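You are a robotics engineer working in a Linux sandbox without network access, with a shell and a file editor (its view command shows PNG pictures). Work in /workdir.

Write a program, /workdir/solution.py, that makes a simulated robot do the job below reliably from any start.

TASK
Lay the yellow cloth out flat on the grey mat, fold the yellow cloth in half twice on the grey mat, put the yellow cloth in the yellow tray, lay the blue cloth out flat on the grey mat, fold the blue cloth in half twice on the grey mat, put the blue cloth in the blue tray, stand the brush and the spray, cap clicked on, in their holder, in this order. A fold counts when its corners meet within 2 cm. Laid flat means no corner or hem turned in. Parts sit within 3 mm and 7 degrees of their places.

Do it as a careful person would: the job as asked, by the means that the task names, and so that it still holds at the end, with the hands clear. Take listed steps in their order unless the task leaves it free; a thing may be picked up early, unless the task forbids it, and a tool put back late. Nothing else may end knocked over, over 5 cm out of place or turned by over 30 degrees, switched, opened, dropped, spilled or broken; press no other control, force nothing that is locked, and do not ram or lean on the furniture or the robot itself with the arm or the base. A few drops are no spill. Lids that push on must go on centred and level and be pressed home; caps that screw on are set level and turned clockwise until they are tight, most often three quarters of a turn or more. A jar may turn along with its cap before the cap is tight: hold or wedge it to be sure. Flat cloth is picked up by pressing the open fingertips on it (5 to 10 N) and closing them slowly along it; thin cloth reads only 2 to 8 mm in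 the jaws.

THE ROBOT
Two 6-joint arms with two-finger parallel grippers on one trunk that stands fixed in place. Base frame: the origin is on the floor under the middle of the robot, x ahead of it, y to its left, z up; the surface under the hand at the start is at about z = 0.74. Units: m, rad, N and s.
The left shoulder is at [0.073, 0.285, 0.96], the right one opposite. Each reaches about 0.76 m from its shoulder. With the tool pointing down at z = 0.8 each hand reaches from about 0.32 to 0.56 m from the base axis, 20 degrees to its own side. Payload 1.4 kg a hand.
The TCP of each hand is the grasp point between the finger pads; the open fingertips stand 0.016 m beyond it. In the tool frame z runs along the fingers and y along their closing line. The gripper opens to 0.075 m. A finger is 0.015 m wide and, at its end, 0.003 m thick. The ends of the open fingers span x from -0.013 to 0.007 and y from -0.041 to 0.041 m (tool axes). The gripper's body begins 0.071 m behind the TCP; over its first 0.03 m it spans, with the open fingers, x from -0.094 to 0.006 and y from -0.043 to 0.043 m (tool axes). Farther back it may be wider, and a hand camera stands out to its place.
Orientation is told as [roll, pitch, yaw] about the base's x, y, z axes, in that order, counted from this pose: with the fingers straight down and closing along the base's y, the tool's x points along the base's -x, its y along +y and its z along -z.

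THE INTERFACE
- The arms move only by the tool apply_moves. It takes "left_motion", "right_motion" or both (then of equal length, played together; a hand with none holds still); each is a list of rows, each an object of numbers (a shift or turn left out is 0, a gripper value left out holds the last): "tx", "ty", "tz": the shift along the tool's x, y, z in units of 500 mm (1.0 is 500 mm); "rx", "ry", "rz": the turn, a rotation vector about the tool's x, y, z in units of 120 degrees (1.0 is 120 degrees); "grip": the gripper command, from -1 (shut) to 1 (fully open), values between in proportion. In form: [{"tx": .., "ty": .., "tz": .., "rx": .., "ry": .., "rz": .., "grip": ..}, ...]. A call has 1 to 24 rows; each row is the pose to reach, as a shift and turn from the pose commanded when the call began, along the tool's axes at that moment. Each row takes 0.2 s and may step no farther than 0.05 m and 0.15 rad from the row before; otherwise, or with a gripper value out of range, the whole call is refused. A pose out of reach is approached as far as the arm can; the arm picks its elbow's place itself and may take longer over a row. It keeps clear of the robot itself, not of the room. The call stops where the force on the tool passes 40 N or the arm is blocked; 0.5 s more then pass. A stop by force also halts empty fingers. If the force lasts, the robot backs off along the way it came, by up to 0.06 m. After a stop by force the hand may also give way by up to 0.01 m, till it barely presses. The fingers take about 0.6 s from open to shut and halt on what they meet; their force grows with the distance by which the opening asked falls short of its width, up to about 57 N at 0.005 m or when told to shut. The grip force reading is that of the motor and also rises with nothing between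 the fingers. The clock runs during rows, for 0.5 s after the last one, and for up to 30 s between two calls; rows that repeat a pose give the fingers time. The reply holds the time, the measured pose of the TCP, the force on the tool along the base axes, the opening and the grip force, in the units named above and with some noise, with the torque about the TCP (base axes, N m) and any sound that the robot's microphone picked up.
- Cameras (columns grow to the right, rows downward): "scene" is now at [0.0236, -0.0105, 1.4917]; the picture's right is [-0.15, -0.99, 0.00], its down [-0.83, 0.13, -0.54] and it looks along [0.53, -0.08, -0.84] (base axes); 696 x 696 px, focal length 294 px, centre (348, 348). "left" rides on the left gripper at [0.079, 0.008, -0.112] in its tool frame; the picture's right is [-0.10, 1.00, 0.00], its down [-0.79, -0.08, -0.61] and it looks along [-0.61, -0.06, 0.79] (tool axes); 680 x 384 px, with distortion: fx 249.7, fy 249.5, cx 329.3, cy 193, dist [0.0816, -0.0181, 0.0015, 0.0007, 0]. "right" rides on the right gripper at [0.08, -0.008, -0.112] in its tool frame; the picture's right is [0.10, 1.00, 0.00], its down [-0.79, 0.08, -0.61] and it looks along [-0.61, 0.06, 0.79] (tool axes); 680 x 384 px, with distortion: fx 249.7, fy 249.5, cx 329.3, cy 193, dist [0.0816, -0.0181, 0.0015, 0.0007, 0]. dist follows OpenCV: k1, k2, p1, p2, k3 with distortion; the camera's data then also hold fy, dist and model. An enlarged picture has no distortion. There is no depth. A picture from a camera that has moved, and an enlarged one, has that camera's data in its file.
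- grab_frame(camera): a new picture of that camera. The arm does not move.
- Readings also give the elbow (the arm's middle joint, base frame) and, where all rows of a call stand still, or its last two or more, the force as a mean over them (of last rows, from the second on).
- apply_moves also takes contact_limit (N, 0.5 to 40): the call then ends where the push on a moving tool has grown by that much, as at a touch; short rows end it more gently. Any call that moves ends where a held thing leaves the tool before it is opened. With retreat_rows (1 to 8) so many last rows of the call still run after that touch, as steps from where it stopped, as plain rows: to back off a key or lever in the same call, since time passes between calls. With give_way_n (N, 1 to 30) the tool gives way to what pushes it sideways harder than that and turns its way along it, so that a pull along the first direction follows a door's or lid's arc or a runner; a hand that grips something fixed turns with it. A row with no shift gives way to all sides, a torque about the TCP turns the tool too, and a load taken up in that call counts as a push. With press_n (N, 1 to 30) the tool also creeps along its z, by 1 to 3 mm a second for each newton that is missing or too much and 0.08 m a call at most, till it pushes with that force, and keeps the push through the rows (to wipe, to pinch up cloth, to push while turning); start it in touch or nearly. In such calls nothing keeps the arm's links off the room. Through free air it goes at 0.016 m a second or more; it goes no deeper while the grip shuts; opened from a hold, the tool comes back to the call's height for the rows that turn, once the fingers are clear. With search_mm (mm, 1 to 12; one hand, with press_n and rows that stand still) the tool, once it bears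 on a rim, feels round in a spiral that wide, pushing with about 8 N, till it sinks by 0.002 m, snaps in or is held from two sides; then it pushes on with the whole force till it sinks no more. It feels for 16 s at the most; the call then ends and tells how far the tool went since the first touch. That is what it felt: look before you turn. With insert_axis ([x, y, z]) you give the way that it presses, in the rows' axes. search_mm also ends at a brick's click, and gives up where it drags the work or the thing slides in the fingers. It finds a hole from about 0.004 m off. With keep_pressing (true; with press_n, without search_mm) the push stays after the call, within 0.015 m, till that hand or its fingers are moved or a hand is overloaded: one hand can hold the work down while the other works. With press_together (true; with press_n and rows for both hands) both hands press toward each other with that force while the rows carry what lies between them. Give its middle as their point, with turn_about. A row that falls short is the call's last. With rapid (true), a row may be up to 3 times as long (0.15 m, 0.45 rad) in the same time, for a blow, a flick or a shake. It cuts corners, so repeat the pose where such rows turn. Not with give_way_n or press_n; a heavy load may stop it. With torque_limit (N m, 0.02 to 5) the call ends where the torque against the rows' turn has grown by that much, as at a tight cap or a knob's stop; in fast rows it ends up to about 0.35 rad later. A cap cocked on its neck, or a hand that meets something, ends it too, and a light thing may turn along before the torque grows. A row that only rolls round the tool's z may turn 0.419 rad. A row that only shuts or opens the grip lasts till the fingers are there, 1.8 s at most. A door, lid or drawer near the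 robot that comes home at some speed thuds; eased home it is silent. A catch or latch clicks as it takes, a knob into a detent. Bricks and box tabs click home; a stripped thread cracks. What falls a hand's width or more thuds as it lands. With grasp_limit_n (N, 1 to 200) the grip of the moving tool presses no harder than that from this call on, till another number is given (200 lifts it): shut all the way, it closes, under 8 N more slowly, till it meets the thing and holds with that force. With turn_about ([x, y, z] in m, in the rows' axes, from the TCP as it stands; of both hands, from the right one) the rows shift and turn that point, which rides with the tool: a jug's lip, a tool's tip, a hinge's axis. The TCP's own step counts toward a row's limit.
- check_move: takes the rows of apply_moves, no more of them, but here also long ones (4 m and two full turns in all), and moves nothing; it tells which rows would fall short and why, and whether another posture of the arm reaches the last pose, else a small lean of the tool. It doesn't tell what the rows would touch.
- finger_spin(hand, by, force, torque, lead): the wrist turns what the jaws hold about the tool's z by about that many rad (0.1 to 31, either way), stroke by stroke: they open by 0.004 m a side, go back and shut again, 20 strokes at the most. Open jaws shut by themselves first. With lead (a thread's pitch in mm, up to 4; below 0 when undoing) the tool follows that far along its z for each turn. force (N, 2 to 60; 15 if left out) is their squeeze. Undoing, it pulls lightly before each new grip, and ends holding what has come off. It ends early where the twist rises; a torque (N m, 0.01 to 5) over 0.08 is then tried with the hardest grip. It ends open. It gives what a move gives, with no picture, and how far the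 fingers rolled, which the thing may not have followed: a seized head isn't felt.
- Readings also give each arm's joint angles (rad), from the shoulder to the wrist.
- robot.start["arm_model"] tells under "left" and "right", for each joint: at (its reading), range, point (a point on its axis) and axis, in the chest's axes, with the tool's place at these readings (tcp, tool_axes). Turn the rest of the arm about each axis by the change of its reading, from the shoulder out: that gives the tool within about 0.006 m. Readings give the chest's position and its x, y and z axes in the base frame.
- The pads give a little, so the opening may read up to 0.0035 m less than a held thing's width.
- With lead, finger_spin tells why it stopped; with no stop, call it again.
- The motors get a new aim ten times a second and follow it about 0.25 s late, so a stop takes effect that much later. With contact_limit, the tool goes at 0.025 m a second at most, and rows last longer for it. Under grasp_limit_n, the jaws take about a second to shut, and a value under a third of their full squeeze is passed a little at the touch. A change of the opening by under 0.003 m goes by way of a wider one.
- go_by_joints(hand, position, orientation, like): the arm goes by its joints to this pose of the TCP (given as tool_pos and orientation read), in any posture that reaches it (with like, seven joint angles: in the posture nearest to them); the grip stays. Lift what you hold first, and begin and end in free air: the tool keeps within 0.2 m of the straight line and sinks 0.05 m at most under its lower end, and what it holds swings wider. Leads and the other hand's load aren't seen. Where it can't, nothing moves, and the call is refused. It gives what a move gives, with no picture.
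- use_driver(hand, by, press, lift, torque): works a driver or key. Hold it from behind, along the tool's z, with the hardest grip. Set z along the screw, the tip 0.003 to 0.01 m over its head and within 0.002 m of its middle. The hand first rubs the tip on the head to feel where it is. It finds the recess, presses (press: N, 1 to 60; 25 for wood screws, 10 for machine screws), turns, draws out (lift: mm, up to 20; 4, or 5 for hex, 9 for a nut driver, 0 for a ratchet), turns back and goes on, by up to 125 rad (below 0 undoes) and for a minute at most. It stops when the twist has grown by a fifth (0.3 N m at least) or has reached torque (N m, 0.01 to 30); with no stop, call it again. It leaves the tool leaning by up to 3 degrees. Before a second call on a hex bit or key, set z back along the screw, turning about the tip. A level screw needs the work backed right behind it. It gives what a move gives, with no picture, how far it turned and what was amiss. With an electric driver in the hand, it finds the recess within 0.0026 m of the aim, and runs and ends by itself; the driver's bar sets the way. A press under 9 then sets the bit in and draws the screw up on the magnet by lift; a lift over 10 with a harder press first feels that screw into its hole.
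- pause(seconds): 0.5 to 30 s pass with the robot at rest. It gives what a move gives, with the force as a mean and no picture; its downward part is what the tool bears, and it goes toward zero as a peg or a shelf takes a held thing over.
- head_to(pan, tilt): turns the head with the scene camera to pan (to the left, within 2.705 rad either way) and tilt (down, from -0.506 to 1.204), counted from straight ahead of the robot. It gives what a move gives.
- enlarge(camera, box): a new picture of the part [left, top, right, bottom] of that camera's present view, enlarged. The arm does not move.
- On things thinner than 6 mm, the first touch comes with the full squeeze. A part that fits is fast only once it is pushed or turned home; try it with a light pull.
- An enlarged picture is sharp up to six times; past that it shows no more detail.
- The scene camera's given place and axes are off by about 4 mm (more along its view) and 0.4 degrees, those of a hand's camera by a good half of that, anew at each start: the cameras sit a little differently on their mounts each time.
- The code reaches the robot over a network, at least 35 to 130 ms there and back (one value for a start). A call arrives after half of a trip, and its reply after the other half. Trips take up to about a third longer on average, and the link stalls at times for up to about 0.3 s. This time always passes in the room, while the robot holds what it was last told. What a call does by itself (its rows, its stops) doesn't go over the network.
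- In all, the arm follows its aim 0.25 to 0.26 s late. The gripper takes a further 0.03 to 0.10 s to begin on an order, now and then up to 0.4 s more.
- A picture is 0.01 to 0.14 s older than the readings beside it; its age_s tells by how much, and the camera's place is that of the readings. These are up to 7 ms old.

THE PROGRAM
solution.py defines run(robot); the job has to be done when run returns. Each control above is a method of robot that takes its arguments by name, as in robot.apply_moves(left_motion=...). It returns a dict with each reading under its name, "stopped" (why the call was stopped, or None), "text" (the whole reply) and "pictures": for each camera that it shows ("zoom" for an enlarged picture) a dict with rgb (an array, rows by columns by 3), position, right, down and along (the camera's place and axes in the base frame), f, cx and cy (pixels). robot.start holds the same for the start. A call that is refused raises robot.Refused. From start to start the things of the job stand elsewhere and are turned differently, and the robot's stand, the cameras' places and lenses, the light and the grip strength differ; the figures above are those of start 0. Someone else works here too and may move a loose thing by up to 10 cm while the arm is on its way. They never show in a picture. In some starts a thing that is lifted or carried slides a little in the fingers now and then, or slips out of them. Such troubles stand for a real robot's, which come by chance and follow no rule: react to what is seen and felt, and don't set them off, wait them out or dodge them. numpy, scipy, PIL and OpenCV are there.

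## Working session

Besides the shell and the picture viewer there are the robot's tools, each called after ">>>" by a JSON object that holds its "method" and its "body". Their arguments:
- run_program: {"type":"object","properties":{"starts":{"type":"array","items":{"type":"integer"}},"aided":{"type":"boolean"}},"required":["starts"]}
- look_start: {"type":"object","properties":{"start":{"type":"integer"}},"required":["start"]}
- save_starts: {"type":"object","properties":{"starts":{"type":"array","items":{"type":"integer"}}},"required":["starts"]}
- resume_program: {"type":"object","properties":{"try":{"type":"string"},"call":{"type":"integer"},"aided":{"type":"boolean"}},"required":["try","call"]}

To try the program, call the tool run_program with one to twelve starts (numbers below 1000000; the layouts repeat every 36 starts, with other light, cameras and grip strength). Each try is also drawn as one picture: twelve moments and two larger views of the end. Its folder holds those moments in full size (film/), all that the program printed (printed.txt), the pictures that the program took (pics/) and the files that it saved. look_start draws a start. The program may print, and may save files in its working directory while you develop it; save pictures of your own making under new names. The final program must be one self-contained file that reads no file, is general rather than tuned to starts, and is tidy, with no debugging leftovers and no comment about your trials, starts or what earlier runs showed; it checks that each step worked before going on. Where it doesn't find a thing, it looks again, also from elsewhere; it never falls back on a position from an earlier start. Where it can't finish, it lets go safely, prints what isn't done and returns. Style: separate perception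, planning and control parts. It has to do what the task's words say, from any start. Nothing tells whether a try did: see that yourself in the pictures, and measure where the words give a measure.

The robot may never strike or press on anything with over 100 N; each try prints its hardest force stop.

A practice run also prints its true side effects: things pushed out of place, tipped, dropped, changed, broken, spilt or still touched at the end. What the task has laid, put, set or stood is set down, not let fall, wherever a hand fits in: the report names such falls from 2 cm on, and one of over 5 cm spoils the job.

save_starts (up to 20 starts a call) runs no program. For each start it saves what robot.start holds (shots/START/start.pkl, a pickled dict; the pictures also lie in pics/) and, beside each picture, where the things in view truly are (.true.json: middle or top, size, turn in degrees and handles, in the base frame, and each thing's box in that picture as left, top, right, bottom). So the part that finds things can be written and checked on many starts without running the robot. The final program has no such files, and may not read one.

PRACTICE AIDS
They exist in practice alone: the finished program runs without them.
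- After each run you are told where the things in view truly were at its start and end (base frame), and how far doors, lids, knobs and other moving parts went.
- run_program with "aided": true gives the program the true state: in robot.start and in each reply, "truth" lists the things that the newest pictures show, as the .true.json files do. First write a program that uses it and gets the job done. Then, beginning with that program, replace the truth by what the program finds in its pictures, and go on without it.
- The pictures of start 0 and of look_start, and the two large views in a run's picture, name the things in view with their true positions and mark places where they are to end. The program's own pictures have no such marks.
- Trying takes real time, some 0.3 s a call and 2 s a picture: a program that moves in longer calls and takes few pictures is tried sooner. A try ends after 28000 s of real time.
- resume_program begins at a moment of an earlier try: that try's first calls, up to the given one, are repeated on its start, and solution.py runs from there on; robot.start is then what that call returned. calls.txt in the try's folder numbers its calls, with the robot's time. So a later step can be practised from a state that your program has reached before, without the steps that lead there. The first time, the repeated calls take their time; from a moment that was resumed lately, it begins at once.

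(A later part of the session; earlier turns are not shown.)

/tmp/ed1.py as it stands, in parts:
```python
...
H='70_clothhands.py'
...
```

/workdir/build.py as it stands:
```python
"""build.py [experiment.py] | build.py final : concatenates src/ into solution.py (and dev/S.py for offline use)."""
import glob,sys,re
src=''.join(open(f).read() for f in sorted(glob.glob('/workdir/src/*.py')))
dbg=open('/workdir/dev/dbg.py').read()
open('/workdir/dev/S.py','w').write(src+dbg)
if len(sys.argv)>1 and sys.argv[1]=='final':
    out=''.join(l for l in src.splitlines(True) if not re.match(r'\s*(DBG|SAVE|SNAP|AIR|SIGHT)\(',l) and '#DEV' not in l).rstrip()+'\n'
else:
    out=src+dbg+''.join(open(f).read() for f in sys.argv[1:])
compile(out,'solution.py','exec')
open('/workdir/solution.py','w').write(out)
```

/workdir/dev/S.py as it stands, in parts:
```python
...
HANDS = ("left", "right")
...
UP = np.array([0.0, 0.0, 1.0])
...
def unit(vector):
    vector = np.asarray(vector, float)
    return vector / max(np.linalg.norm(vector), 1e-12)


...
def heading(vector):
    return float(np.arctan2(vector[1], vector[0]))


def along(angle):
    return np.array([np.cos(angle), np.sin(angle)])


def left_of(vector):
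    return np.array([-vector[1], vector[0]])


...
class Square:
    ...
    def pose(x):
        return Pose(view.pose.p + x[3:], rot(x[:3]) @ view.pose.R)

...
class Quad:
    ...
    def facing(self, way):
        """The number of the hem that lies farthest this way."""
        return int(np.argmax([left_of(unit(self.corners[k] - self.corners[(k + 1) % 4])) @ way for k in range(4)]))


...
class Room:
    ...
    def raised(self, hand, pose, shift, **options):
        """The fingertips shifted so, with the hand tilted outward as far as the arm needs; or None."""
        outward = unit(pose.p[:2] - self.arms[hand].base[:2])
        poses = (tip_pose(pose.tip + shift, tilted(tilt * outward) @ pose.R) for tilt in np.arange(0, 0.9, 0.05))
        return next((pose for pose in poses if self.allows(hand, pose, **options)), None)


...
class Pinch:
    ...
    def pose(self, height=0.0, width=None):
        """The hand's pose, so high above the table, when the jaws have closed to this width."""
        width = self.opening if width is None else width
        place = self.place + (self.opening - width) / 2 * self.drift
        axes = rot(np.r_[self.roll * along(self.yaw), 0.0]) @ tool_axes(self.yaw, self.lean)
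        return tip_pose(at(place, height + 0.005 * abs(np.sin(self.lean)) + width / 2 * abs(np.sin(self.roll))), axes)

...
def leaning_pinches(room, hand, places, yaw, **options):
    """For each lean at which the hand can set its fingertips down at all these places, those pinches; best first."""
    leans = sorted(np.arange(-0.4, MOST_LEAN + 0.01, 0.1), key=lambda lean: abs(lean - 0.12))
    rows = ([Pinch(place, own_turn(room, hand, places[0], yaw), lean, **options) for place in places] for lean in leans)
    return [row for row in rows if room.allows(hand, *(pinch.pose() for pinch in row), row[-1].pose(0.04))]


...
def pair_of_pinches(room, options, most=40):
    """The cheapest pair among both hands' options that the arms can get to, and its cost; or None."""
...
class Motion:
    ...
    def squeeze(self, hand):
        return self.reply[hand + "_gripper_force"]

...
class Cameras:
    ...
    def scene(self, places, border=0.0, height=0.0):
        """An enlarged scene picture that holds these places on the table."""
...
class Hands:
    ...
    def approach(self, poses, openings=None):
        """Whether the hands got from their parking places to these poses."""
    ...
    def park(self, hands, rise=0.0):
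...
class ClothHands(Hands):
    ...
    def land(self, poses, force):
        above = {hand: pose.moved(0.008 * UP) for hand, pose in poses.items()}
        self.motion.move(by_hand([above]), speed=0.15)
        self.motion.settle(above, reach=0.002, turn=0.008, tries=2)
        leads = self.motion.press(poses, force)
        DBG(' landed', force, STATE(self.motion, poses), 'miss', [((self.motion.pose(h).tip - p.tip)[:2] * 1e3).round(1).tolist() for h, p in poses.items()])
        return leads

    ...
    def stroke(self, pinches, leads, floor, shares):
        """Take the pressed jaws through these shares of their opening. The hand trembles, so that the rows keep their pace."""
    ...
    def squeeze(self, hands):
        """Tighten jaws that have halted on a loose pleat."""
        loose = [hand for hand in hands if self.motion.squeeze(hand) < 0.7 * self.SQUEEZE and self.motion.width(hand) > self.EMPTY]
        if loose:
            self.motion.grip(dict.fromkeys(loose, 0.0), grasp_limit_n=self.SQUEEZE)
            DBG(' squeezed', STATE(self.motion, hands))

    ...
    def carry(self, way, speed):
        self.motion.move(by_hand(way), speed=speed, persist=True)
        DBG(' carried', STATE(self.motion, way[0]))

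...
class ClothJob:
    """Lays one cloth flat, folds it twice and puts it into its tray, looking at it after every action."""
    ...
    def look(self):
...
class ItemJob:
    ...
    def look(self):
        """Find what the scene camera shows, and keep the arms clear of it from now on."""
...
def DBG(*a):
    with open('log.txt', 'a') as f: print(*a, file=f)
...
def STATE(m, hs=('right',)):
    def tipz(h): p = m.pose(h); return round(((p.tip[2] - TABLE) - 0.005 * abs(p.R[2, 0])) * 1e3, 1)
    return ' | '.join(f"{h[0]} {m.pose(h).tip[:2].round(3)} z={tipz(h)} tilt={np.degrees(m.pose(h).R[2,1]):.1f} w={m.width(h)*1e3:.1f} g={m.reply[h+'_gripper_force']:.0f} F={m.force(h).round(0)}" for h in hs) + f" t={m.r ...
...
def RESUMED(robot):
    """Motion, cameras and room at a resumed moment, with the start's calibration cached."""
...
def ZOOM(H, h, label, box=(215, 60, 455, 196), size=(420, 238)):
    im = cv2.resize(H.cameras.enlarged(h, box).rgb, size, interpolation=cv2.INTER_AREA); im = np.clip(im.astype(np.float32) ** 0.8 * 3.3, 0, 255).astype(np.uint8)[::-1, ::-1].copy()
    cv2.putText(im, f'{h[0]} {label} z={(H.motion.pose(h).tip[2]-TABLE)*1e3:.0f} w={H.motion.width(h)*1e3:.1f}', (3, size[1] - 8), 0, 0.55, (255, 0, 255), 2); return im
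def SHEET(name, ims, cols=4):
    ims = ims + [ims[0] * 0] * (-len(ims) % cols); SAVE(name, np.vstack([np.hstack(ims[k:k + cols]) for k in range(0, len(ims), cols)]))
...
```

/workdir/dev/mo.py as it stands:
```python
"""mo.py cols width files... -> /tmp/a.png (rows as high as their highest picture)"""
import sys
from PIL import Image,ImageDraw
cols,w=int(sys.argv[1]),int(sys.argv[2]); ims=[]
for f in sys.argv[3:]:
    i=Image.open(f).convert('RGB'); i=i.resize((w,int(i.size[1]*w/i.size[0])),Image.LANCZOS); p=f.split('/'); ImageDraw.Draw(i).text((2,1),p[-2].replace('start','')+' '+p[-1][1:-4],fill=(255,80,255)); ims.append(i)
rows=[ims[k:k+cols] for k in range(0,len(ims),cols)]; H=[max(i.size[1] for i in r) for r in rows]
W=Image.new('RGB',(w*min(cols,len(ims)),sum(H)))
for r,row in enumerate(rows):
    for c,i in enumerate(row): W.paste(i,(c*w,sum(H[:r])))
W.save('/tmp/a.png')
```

View /tmp/b.png

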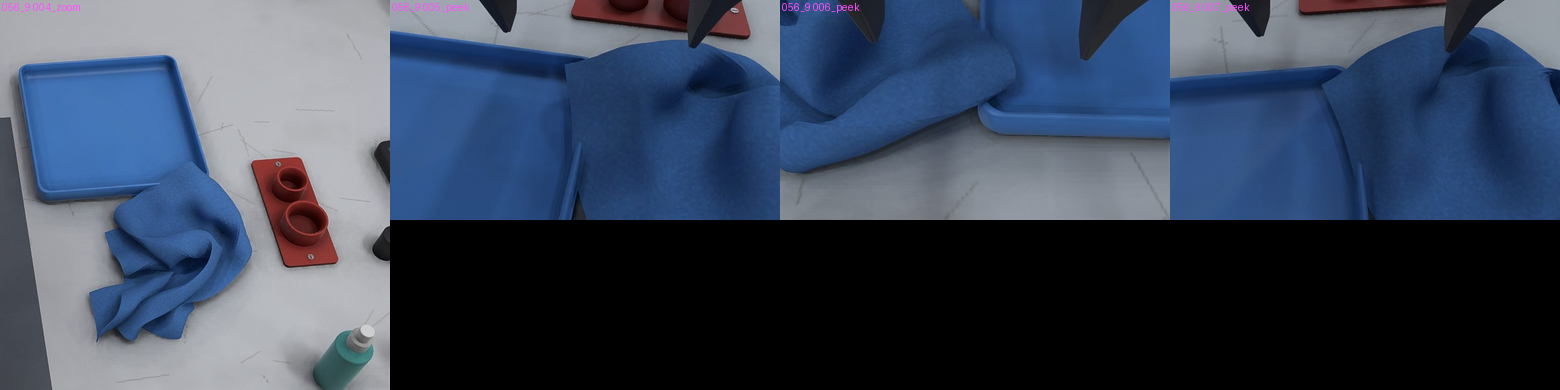

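View /tmp/a.png

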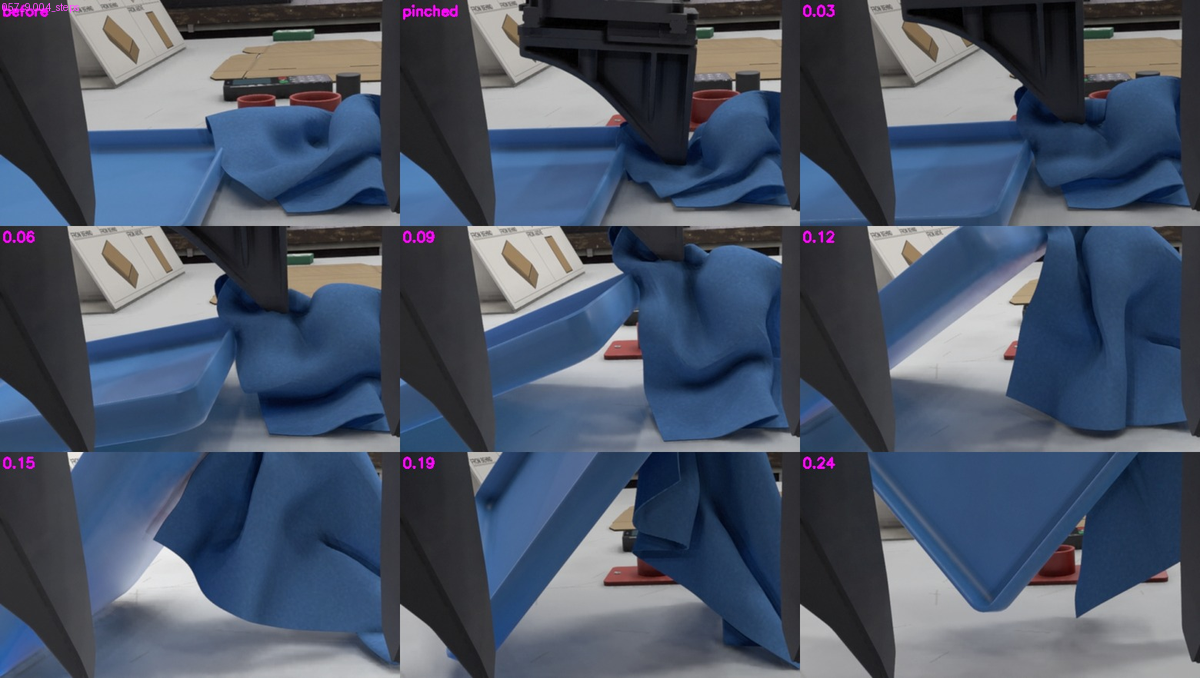

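```bash
cd /workdir; cat > dev/e31.py <<'EOF'
# top-only pinch trials on the halved cloth: (opening, force, inset along, inset across, turn)
TRIALS = [((0.030, 4.0, 0.04, 0.035, 0.0), (0.022, 4.0, 0.035, 0.03, 0.0)),
          ((0.030, 4.0, 0.04, 0.09, 0.0), (0.036, 4.0, 0.04, 0.085, 0.0))]
BOX = (170, 20, 510, 212)
def DEV_HOOK(job): pass
def run(robot):
    try:
        m, c, room = RESUMED(robot); ims = []
        job = ClothJob(m, c, room, 'yellow', 1); job.look(); H = job.hands; q = job.quad
        k = q.facing(-along(np.radians(60))); a, b = np.roll(q.corners, -k, 0)[:2]; inward = left_of(unit(b - a))
        ends = dict(zip(HANDS, sorted([(a, b), (b, a)], key=lambda e: -e[0][1])))
        for trial in TRIALS:
            opts = {}
            for h, (op, force, ia, ic, turn) in zip(HANDS, trial):
                e, o = ends[h]; place = e + ia * unit(o - e) + ic * inward
                opts[h] = sorted(((abs(p.lean - 0.1), p) for half in (0, np.pi) for p, in leaning_pinches(room, h, [place], heading(o - e) + turn + half, opening=op)), key=lambda x: x[0])
            P = pair_of_pinches(room, opts)[1]; DBG(P)
            H.approach({h: p.pose(0.04) for h, p in P.items()}, {h: p.opening for h, p in P.items()})
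            leads = H.land({h: p.pose(0.002) for h, p in P.items()}, trial[0][1])
            H.stroke(P, leads, 0.002, np.linspace(1, 0, 7)[1:]); H.squeeze(P); DBG(STATE(m, P))
            ims += [ZOOM(H, h, 'closed', BOX) for h in HANDS]
            H.carry([{h: room.raised(h, p.pose(0), 0.075 * UP) for h, p in P.items()}], 0.12)
            ims += [ZOOM(H, h, 'up', (90, 0, 590, 282)) for h in HANDS]
            ims.append(cv2.resize(c.scene(q.corners, 0.02).rgb[150:545], (420, 238), interpolation=cv2.INTER_AREA))
            H.carry([{h: p.pose(0.008) for h, p in P.items()}], 0.12)
            H.stroke(P, H.land({h: p.pose(0.002) for h, p in P.items()}, 4.0), 0.002, np.linspace(0, 1, 6)[1:])
            H.park(P, 0.05)
        SHEET('steps', ims, 5); job.look()
    except Exception:
        import traceback; DBG(traceback.format_exc())
EOF
python3 build.py dev/e31.py
```

```text
(no output)
```

>>> {"method": "resume_program", "body": {"try": "048_start12", "call": 92}}

```text
start 12: the program ran to its end; ended at 183 s after 48 calls; force stops 0; side effects: none; picture: runs/058_start12/film.png
truly, at the start (base frame, m): yellow cloth middle [0.353, 0.289, 0.754]; grey mat top [0.433, 0.06, 0.74], turned -90.0 degrees; yellow tray top [0.573, 0.332, 0.744], turned -90.0 degrees; blue cloth middle [0.369, -0.241, 0.755]; blue tray top [0.573, -0.212, 0.744], turned -90.0 degrees; screen spray middle [0.317, -0.435, 0.786], turned 21.0 degrees; dust brush middle [0.304, -0.31, 0.787], turned 169.0 degrees; spray cap middle [0.384, -0.343, 0.754], turned -131.0 degrees; blue tray middle [0.573, -0.212, 0.75], turned -90.0 degrees
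truly, at the end (base frame, m): yellow cloth middle [0.431, 0.03, 0.745]; grey mat top [0.433, 0.06, 0.74], turned -90.0 degrees; yellow tray top [0.573, 0.332, 0.744], turned -90.0 degrees; blue cloth middle [0.369, -0.241, 0.755]; blue tray top [0.573, -0.212, 0.744], turned -90.0 degrees; screen spray middle [0.317, -0.435, 0.786], turned 21.0 degrees; dust brush middle [0.304, -0.31, 0.787], turned 169.0 degrees; spray cap middle [0.384, -0.343, 0.754], turned -131.0 degrees
```

```bash
cd /workdir; cut -c1-230 runs/058_start12/log.txt; python3 dev/mo.py 1 1900 runs/058_start12/*steps.jpg
```

```text
/workdir/runs/058_start12 Square(middle=array([0.4358, 0.061 ]), yaw=0.0) [#5 t=133.6 real=3]
 TRAY yellow [0.143 0.274] 0.0
SEEN yellow heap d002 A=327 len [258, 127, 254, 128] cgap [1, 4, 2, 3] hgap 3 tips [0.9, 0.7, 0.4, 0.9] over -12 [#7 t=133.6 real=4]
{'left': Pinch(place=array([0.3547, 0.0271]), yaw=-0.4517726898193358, lean=np.float64(0.5999999999999998), opening=0.03, anchor=0.0, roll=0.0), 'right': Pinch(place=array([ 0.5171, -0.0573]), yaw=-0.45177260239655476, lean=np.flo
 landed 4.0 l [0.355 0.027] z=2.9 tilt=0.0 w=29.7 g=0 F=[-1.  2.  8.] | r [ 0.519 -0.057] z=0.7 tilt=0.4 w=21.8 g=0 F=[-8. -5.  6.] t=141.9 #12 miss [[0.2, -0.4], [1.8, 0.8]]
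 squeezed l [0.357 0.026] z=2.9 tilt=0.0 w=1.5 g=59 F=[-0.  0.  6.] | r [ 0.518 -0.058] z=1.0 tilt=-0.2 w=0.0 g=45 F=[2. 0. 5.] t=145.7 #14
l [0.357 0.026] z=2.9 tilt=0.0 w=1.5 g=59 F=[-0.  0.  6.] | r [ 0.518 -0.058] z=1.0 tilt=-0.2 w=0.0 g=45 F=[2. 0. 5.] t=145.7 #14
 carried l [0.354 0.029] z=72.0 tilt=-6.3 w=1.5 g=59 F=[ 2. -3. -4.] | r [ 0.516 -0.058] z=71.5 tilt=-0.2 w=0.0 g=45 F=[-4. -2. -3.] t=147.5 #17
 carried l [0.356 0.024] z=10.6 tilt=-0.1 w=1.5 g=59 F=[-1. -0.  3.] | r [ 0.517 -0.058] z=10.2 tilt=0.2 w=0.0 g=46 F=[1. 1. 2.] t=149.3 #21
 landed 4.0 l [0.354 0.029] z=3.7 tilt=-0.2 w=1.5 g=58 F=[-3.  3.  5.] | r [ 0.519 -0.057] z=1.0 tilt=0.2 w=0.0 g=45 F=[2. 2. 3.] t=151.4 #23 miss [[-0.7, 1.9], [2.1, 0.8]]
   ! 24 apply_moves right hand out of reach, approached as far as the arm can row 1 (row 1: the arm can't take that pose from this posture; short by 0.0 m and 0.052 rad) []
{'left': Pinch(place=array([0.3787, 0.0765]), yaw=-0.4517726898193357, lean=np.float64(0.6999999999999996), opening=0.03, anchor=0.0, roll=0.0), 'right': Pinch(place=array([ 0.5366, -0.0056]), yaw=-0.4517726023965556, lean=np.floa
 landed 4.0 l [0.38  0.076] z=2.3 tilt=-0.0 w=29.3 g=0 F=[-2.  0.  8.] | r [ 0.535 -0.006] z=1.4 tilt=-0.4 w=35.6 g=0 F=[1. 1. 7.] t=166.2 #31 miss [[1.0, -0.7], [-1.5, -0.3]]
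l [0.382 0.075] z=2.5 tilt=0.1 w=1.3 g=59 F=[0. 1. 7.] | r [ 0.538 -0.005] z=1.5 tilt=-0.2 w=1.9 g=60 F=[-4. -4.  6.] t=168.3 #32
 carried l [0.379 0.076] z=73.1 tilt=-0.3 w=1.3 g=59 F=[ 0. -1. -3.] | r [ 0.536 -0.008] z=72.3 tilt=1.9 w=1.9 g=59 F=[ 7.  6. -2.] t=170.2 #35
 carried l [0.383 0.072] z=13.2 tilt=-0.4 w=1.3 g=59 F=[0. 1. 5.] | r [ 0.538 -0.003] z=12.0 tilt=0.6 w=1.9 g=59 F=[-10.  -9.   2.] t=172.0 #39
 landed 4.0 l [0.379 0.077] z=4.4 tilt=-0.1 w=1.3 g=59 F=[-1. -0.  6.] | r [ 0.536 -0.005] z=2.2 tilt=-0.1 w=1.9 g=59 F=[3. 4. 7.] t=175.7 #43 miss [[-0.0, 0.6], [-0.2, 0.5]]
SEEN yellow heap d005 A=281 len [251, 123, 247, 108] cgap [1, 18, 5, 2] hgap 13 tips [1.0, 0.0, 0.6, 0.8] over -18 [#48 t=182.2 real=63]
```

View /tmp/a.png

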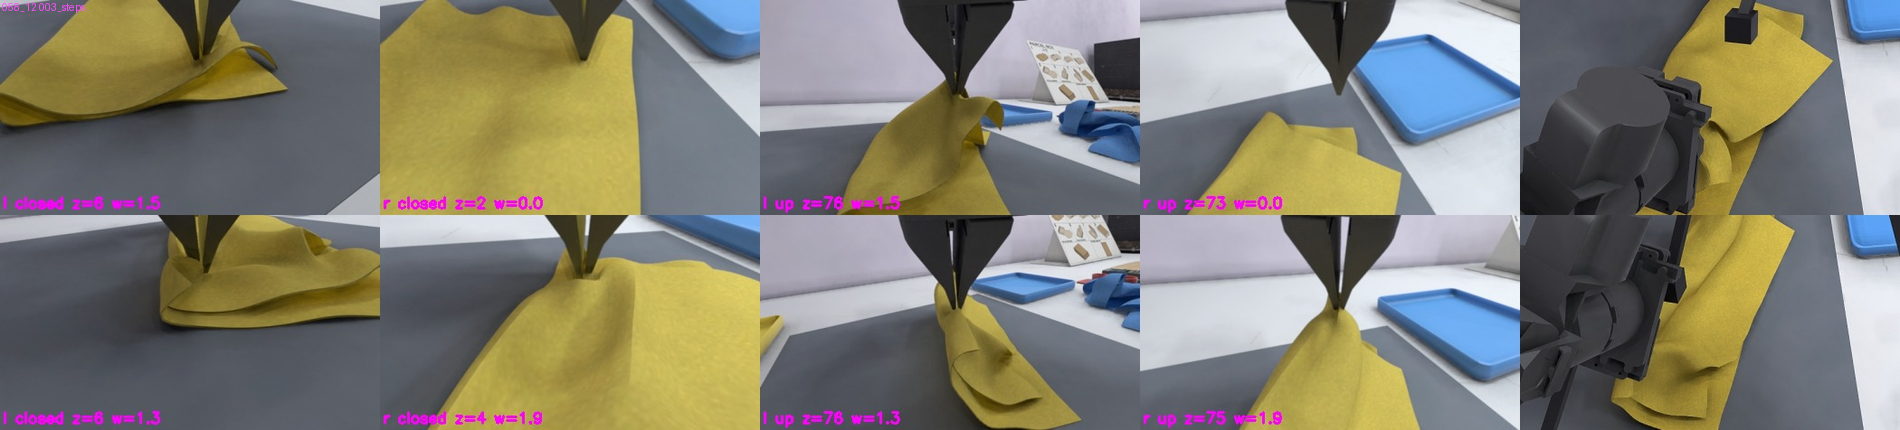

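```bash
cd /workdir; cat dev/ed.py; cat src/85_itemjob.py src/75_itemhand.py
```

```text
import re
def sub(f,a,b,n=1):
    s=open('/workdir/src/'+f).read(); assert s.count(a)>=1,(f,a); assert n==0 or s.count(a)==n,(f,a,s.count(a)); open('/workdir/src/'+f,'w').write(s.replace(a,b))
def between(f,a,b,new):
    s=open('/workdir/src/'+f).read(); i=s.index(a); j=s.index(b,i) if b else len(s); open('/workdir/src/'+f,'w').write(s[:i]+new+s[j:])
# ----------------------------------------------------------------------------
# The job: brush, cap and spray
# ----------------------------------------------------------------------------

class ItemJob:
    """Stands the brush and the capped spray in their holder."""

    ATTEMPTS = 6

    def __init__(self, motion, cameras, room):
        self.cameras, self.room, self.hand = cameras, room, ItemHand(motion, cameras, room)
        self.holder, self.bodies, self.view = None, {}, None
        self.misses = Counter()  # how often in a row a thing has not been got home
        self.clicked = False

    def locate(self, view, kind):
        """The thing in its socket or on the spray, or else standing or lying on the table; or None."""
        if self.holder and kind in SOCKETS and stands_in(view, kind, socket_place(self.holder, kind)):
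            return Body(kind, socket_seat(self.holder, kind).foot, UP)
        hidden, guesses = np.zeros(view.rgb.shape[:2], np.uint8), [(False, 0.8), (True, 0.8), (False, 0.55), (True, 0.6)]
        if kind is CAP:
            worn = SPRAY in self.bodies and cap_on(view, self.bodies[SPRAY])
            if worn:
                return worn
            for body in self.bodies.values():
                hidden |= hull_mask(view, body.box(0.0))
            guesses = [(False, 0.75), (True, 0.8)]
        if self.misses[kind] % 3 == 2:
            guesses.insert(0, (True, 0.75))
        return next(filter(None, (find_body(view, kind, hidden, lying=lying, least=least) for lying, least in guesses)), None)

    def note(self, view):
        """Enter the holder and the things that this picture shows, unless they are known already."""
        self.holder = self.holder or find_holder(view)
        for kind in (BRUSH, SPRAY, CAP):
            body = kind not in self.bodies and self.locate(view, kind)
            if body:
                self.bodies[kind] = body

    def look(self):
        """Find what the scene camera shows, and keep the arms clear of it from now on."""
        self.view = self.cameras.scene(self.room.mat.place([[-0.22, -0.1], [0.22, -0.1], [-0.22, -0.64], [0.2, -0.64]]))
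        self.bodies = {}
        self.note(self.view)
        self.enter()
        SAVE('items', self.view)
        DBG('look', {k.name: TRUTH(self.hand, b) for k, b in self.bodies.items()}, NOW(self.hand.motion))

    def enter(self):
        things = {kind.name: body.balls() for kind, body in self.bodies.items()}
        things["clutter"] = clutter_balls(self.view, self.room.mat, self.bodies.values())
        things["holder"] = holder_balls(self.holder) if self.holder else []
        for name in (BRUSH.name, SPRAY.name, CAP.name, "clutter", "holder"):
            self.room.things.pop(name, None)
        self.room.things.update({name: balls for name, balls in things.items() if len(balls)})

    def find(self, *kinds):
        """Look for these things and the holder: from the head, then with the arm aside, then from the hand."""
        self.look()
        for x, y, yaw in ((-0.12, -0.12, 0.5), (-0.1, -0.3, -0.6), (-0.12, -0.48, 0.2)):
            if self.holder and all(kind in self.bodies for kind in kinds):
                break
            point = np.maximum(at(self.room.mat.place([x, y]), 0.26), [0.3, -1.0, 0.0])
            hold = reachable_hold(self.room, ITEM_HAND, point, yaw)
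            if hold and self.hand.approach({ITEM_HAND: hold.pose()}, {ITEM_HAND: FULL_OPENING}):
                self.note(self.cameras.scene(self.room.mat.place([0.0, -0.37]), 0.3))
                self.note(self.cameras.whole(ITEM_HAND))
                self.enter()
            self.hand.park([ITEM_HAND])
        missing = [kind.name for kind in kinds if kind not in self.bodies] + ["holder"] * (not self.holder)
        if missing:
            raise Failed("not found: " + ", ".join(missing))
        return [self.bodies[kind] for kind in kinds]

    def socket_seen(self, kind):
        corners = self.holder.place(SQUARE * (HOLDER_HALF + 0.01))
        view = self.cameras.close_up(ITEM_HAND, [at(corner) for corner in corners])
        holder = find_holder(view, self.holder)
        SAVE('holder', view)
        DBG('  holder', holder and (((holder.middle - self.holder.middle) * 1e3).round(1), round(np.degrees(holder.yaw), 1)))
        return socket_seat(holder or self.holder, kind).foot

    def collar_seen(self):
        spray, view = self.hand.sight(self.bodies[SPRAY])
        DBG('  collar', spray and ((cap_place(view, spray) - spray.foot - CAP_SEAT * UP) * 1e3).round(1))
        return spray and cap_place(view, spray)

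    def make_room(self, body):
        """Set the thing aside, or else the nearest other one that is not home."""
        free = [other for other in self.bodies.values() if other.foot[2] < TABLE + 0.001 or not other.stands]
        for other in sorted(free, key=lambda other: (self.misses[other.kind], norm(other.foot - body.foot))):
            plan = plan_setting_aside(self.room, other, self.bodies.values())
            if plan:
                DBG(' aside', other.kind.name, plan.seat.foot, plan.blind)
                self.hand.transfer(other, plan)
                return
        raise Failed(f"the hand has no way to the {body.kind.name}")

    def bring(self, body, seat, find_place):
        """Take the thing to its seat, or make room for that. Returns whether it is home."""
        plan = plan_transfer(self.room, body, seat)
        home = bool(plan) and self.hand.transfer(body, plan, find_place)
        if not plan:
            self.make_room(body)
        self.misses[body.kind] = 0 if home else self.misses[body.kind] + 1
        return home

    def stand_in_holder(self, kind):
        for attempts_left in range(self.ATTEMPTS, -1, -1):
            body, = self.find(kind)
            if body.stands and norm(body.foot[:2] - socket_place(self.holder, kind)) < 0.003:
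                return
            if attempts_left:
                self.bring(body, socket_seat(self.holder, kind), lambda: self.socket_seen(kind))
        raise Failed(f"the {kind.name} does not stand in the holder")

    def put_cap_on(self):
        for attempts_left in range(self.ATTEMPTS, -1, -1):
            spray, cap = self.find(SPRAY, CAP)
            if self.clicked and norm(cap.foot - spray.foot) < COLLAR_TOP + 0.001 and cap.foot[2] > spray.foot[2] + 0.05:
                return
            if attempts_left and spray.stands:
                self.clicked = self.bring(cap, cap_seat(spray), self.collar_seen)
            elif attempts_left:
                self.make_room(spray)
        raise Failed("the cap is not clicked on the spray")

# ----------------------------------------------------------------------------
# Control: taking and setting down round things
# ----------------------------------------------------------------------------

class ItemHand(Hands):
    """Works with one hand, and takes the last millimetres from that hand's camera."""

    NUDGES = (0, 0, 1, -1, 2, -2, 0, 3, -3)  # along the camera's view, in which it is the least sure
    HOVER, RUN_UP = 0.004, 0.014

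    def pose(self):
        return self.motion.pose(ITEM_HAND)

    def move(self, *poses, **options):
        return self.motion.move({ITEM_HAND: poses}, **options)

    def settle(self, pose, reach):
        self.motion.settle({ITEM_HAND: pose}, reach=reach, turn=0.01, tries=2)

    def grips(self, kind):
        return abs(self.motion.width(ITEM_HAND) - 2 * kind.radius) < 0.006

    def sight(self, body, reach=0.015):
        """The thing as the hand's camera sees it near where it is thought to be, or None; and the picture."""
        view = self.cameras.close_up(ITEM_HAND, body.box(0.01))
        level = body.foot[2] - TABLE if body.stands else 0.0
        seen = find_body(view, body.kind, level=level, lying=not body.stands, near=(body.middle, reach), least=0.45)
        if seen and seen.axis @ body.axis < 0:
            seen = Body(seen.kind, 2 * seen.middle - seen.foot, -seen.axis)
        SIGHT(self, view, body, seen)  #DEV
        return seen, view

    def take(self, body, plan):
        """Grasp the thing. Returns it in the tool's axes, or None with the hand drawn back."""
        opening = 2 * body.kind.radius + JAW_PLAY
        seen = self.approach({ITEM_HAND: plan.before}, {ITEM_HAND: opening}) and (body if plan.blind else self.sight(body)[0])
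        if not seen:
            return None
        shift = seen.middle - body.middle
        if not self.move(plan.before.moved(shift), plan.grasp.moved(shift), speed=0.1):
            seen = seen if plan.blind else self.sight(seen, 0.006)[0] or seen
            self.settle(plan.grasp.moved(seen.middle - body.middle), 0.0015)
            held = in_hand(seen, self.pose())
            if norm(held.foot - in_hand(body, plan.grasp).foot) < 0.012:
                self.motion.grip({ITEM_HAND: 2 * body.kind.radius + 0.005})
                self.motion.grip({ITEM_HAND: 0.0}, grasp_limit_n=FREE_GRIP)
            DBG(' took', body.kind.name, (held.foot * 1e3).round(1), held.axis.round(3), STATE(self.motion))
            if self.grips(body.kind):
                return Body(body.kind, held.foot * [1, 0, 1], unit(held.axis * [1, 0, 1]))
            self.motion.grip({ITEM_HAND: opening})
        self.move(plan.before.moved(shift), speed=0.1)
        return None

    def look_at_held(self, held):
        """The held thing where the camera sees its foot now."""
        body = carried(held, self.pose())
        view = self.cameras.close_up(ITEM_HAND, body.box(0.01))
        foot = fit_ring(view, own_mask(view, body), body.foot, held.kind.radius)
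        SIGHT(self, view, body, None if foot is None else replace(body, foot=foot), 'held')  #DEV
        return held if foot is None else in_hand(replace(body, foot=foot), self.pose())

    def lower(self, held, end, depth):
        """Come down to just over a rim that is so high, again and again till the foot is true to this pose, and go on down to it."""
        goal, aim, hover = carried(held, end).foot, np.zeros(3), end.moved((depth + self.HOVER) * UP)
        for _ in range(4):
            self.move(hover.moved(aim + self.RUN_UP * UP), hover.moved(aim), speed=0.05)
            miss = goal - carried(held, self.pose()).foot
            DBG('  hover', (miss * 1e3).round(1), STATE(self.motion))
            if self.pose().p[2] > hover.p[2] + 0.007:
                return
            if norm(miss[:2]) < 0.0007:
                break
            aim += miss * [0.8, 0.8, 0]
        self.move(self.pose().moved((miss[2] - 0.002) * UP), speed=0.03, leads={ITEM_HAND: self.motion.lead(ITEM_HAND)})
        DBG('  down', ((goal - carried(held, self.pose()).foot) * 1e3).round(1), STATE(self.motion), TRUTH(self, carried(held, self.pose())))

    def set_in(self, held, plan, find_place):
        """Whether the held thing is home on its seat; where it catches, it is lifted and aimed anew."""
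        seat, above, snaps = plan.seat, plan.way[-1], self.motion.snaps
        if not seat.is_narrow:
            self.move(placing(held, seat.foot - 0.002 * UP, above.R), speed=0.04)
            return self.grips(held.kind)
        for nudge in self.NUDGES:
            if not self.grips(held.kind):
                return False
            held, place = self.look_at_held(held), find_place()
            if place is None:
                return False
            end = placing(held, place + nudge * seat.play * unit(above.R[:, 0] * [1, 1, 0]), above.R)
            self.lower(held, end, seat.rim - seat.floor)
            AFTER_DOWN(self, held, find_place)  #DEV
            if self.pose().p[2] - end.p[2] < 0.55 * (seat.rim - seat.floor) and (not seat.force or self.click(seat.force, end, snaps)):
                return self.grips(held.kind)
            self.move(self.pose().moved((seat.entry - seat.rim) * UP / 2), end.moved((seat.entry - seat.floor) * UP), speed=0.06)
        return False

    def click(self, force, end, snaps):
        """Press straight down, harder if need be. Returns whether one more snap is heard, or it stands firm at its end."""
        arm, start, pose = self.motion.arms[ITEM_HAND], self.motion.command[ITEM_HAND], self.pose()
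        for push in (force, 1.5 * force):
            self.motion.play({ITEM_HAND: [(start.led(arm.give(pose, -share * push * UP)), 0.0) for share in (0.4, 0.7, 1.0, 1.0, 0.5, 0.1)]})
            DBG('  pushed', push, ((self.pose().p - pose.p) * 1e3).round(1), STATE(self.motion))
            if self.motion.snaps > snaps:
                return True
        return abs(self.pose().p[2] - end.p[2]) < 0.003

    def release(self, kind, after):
        """Take the load off the thing, open, and draw the fingers clear."""
        self.motion.play({ITEM_HAND: [(self.motion.reading(ITEM_HAND), 0.0)]})
        now = self.pose()
        self.motion.grip({ITEM_HAND: 2 * kind.radius + JAW_PLAY}, 2)
        DBG('  released', ((self.pose().p - now.p) * 1e3).round(1), STATE(self.motion))
        self.move(now.moved(after), speed=0.1)

    def transfer(self, body, plan, find_place=None):
        """Take the thing to its seat, or else back to where it was. Returns whether it is home."""
        held, home, rise = self.take(body, plan), False, 0.0
        if held:
            start = self.pose()
            self.move(*plan.way, speed=0.15)
            DBG(' carried', STATE(self.motion))
            home = self.grips(body.kind) and self.set_in(held, plan, find_place)
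            if home:
                self.release(body.kind, plan.after)
            elif self.grips(body.kind):
                self.move(*plan.way[::-1], start.moved(0.01 * UP), speed=0.15)
                self.move(start.moved(-0.002 * UP), speed=0.04)
                self.release(body.kind, plan.before.p - plan.grasp.p)
            else:
                self.motion.grip({ITEM_HAND: 2 * body.kind.radius + JAW_PLAY})
                rise = 0.07
        self.park([ITEM_HAND], rise)
        return home
```

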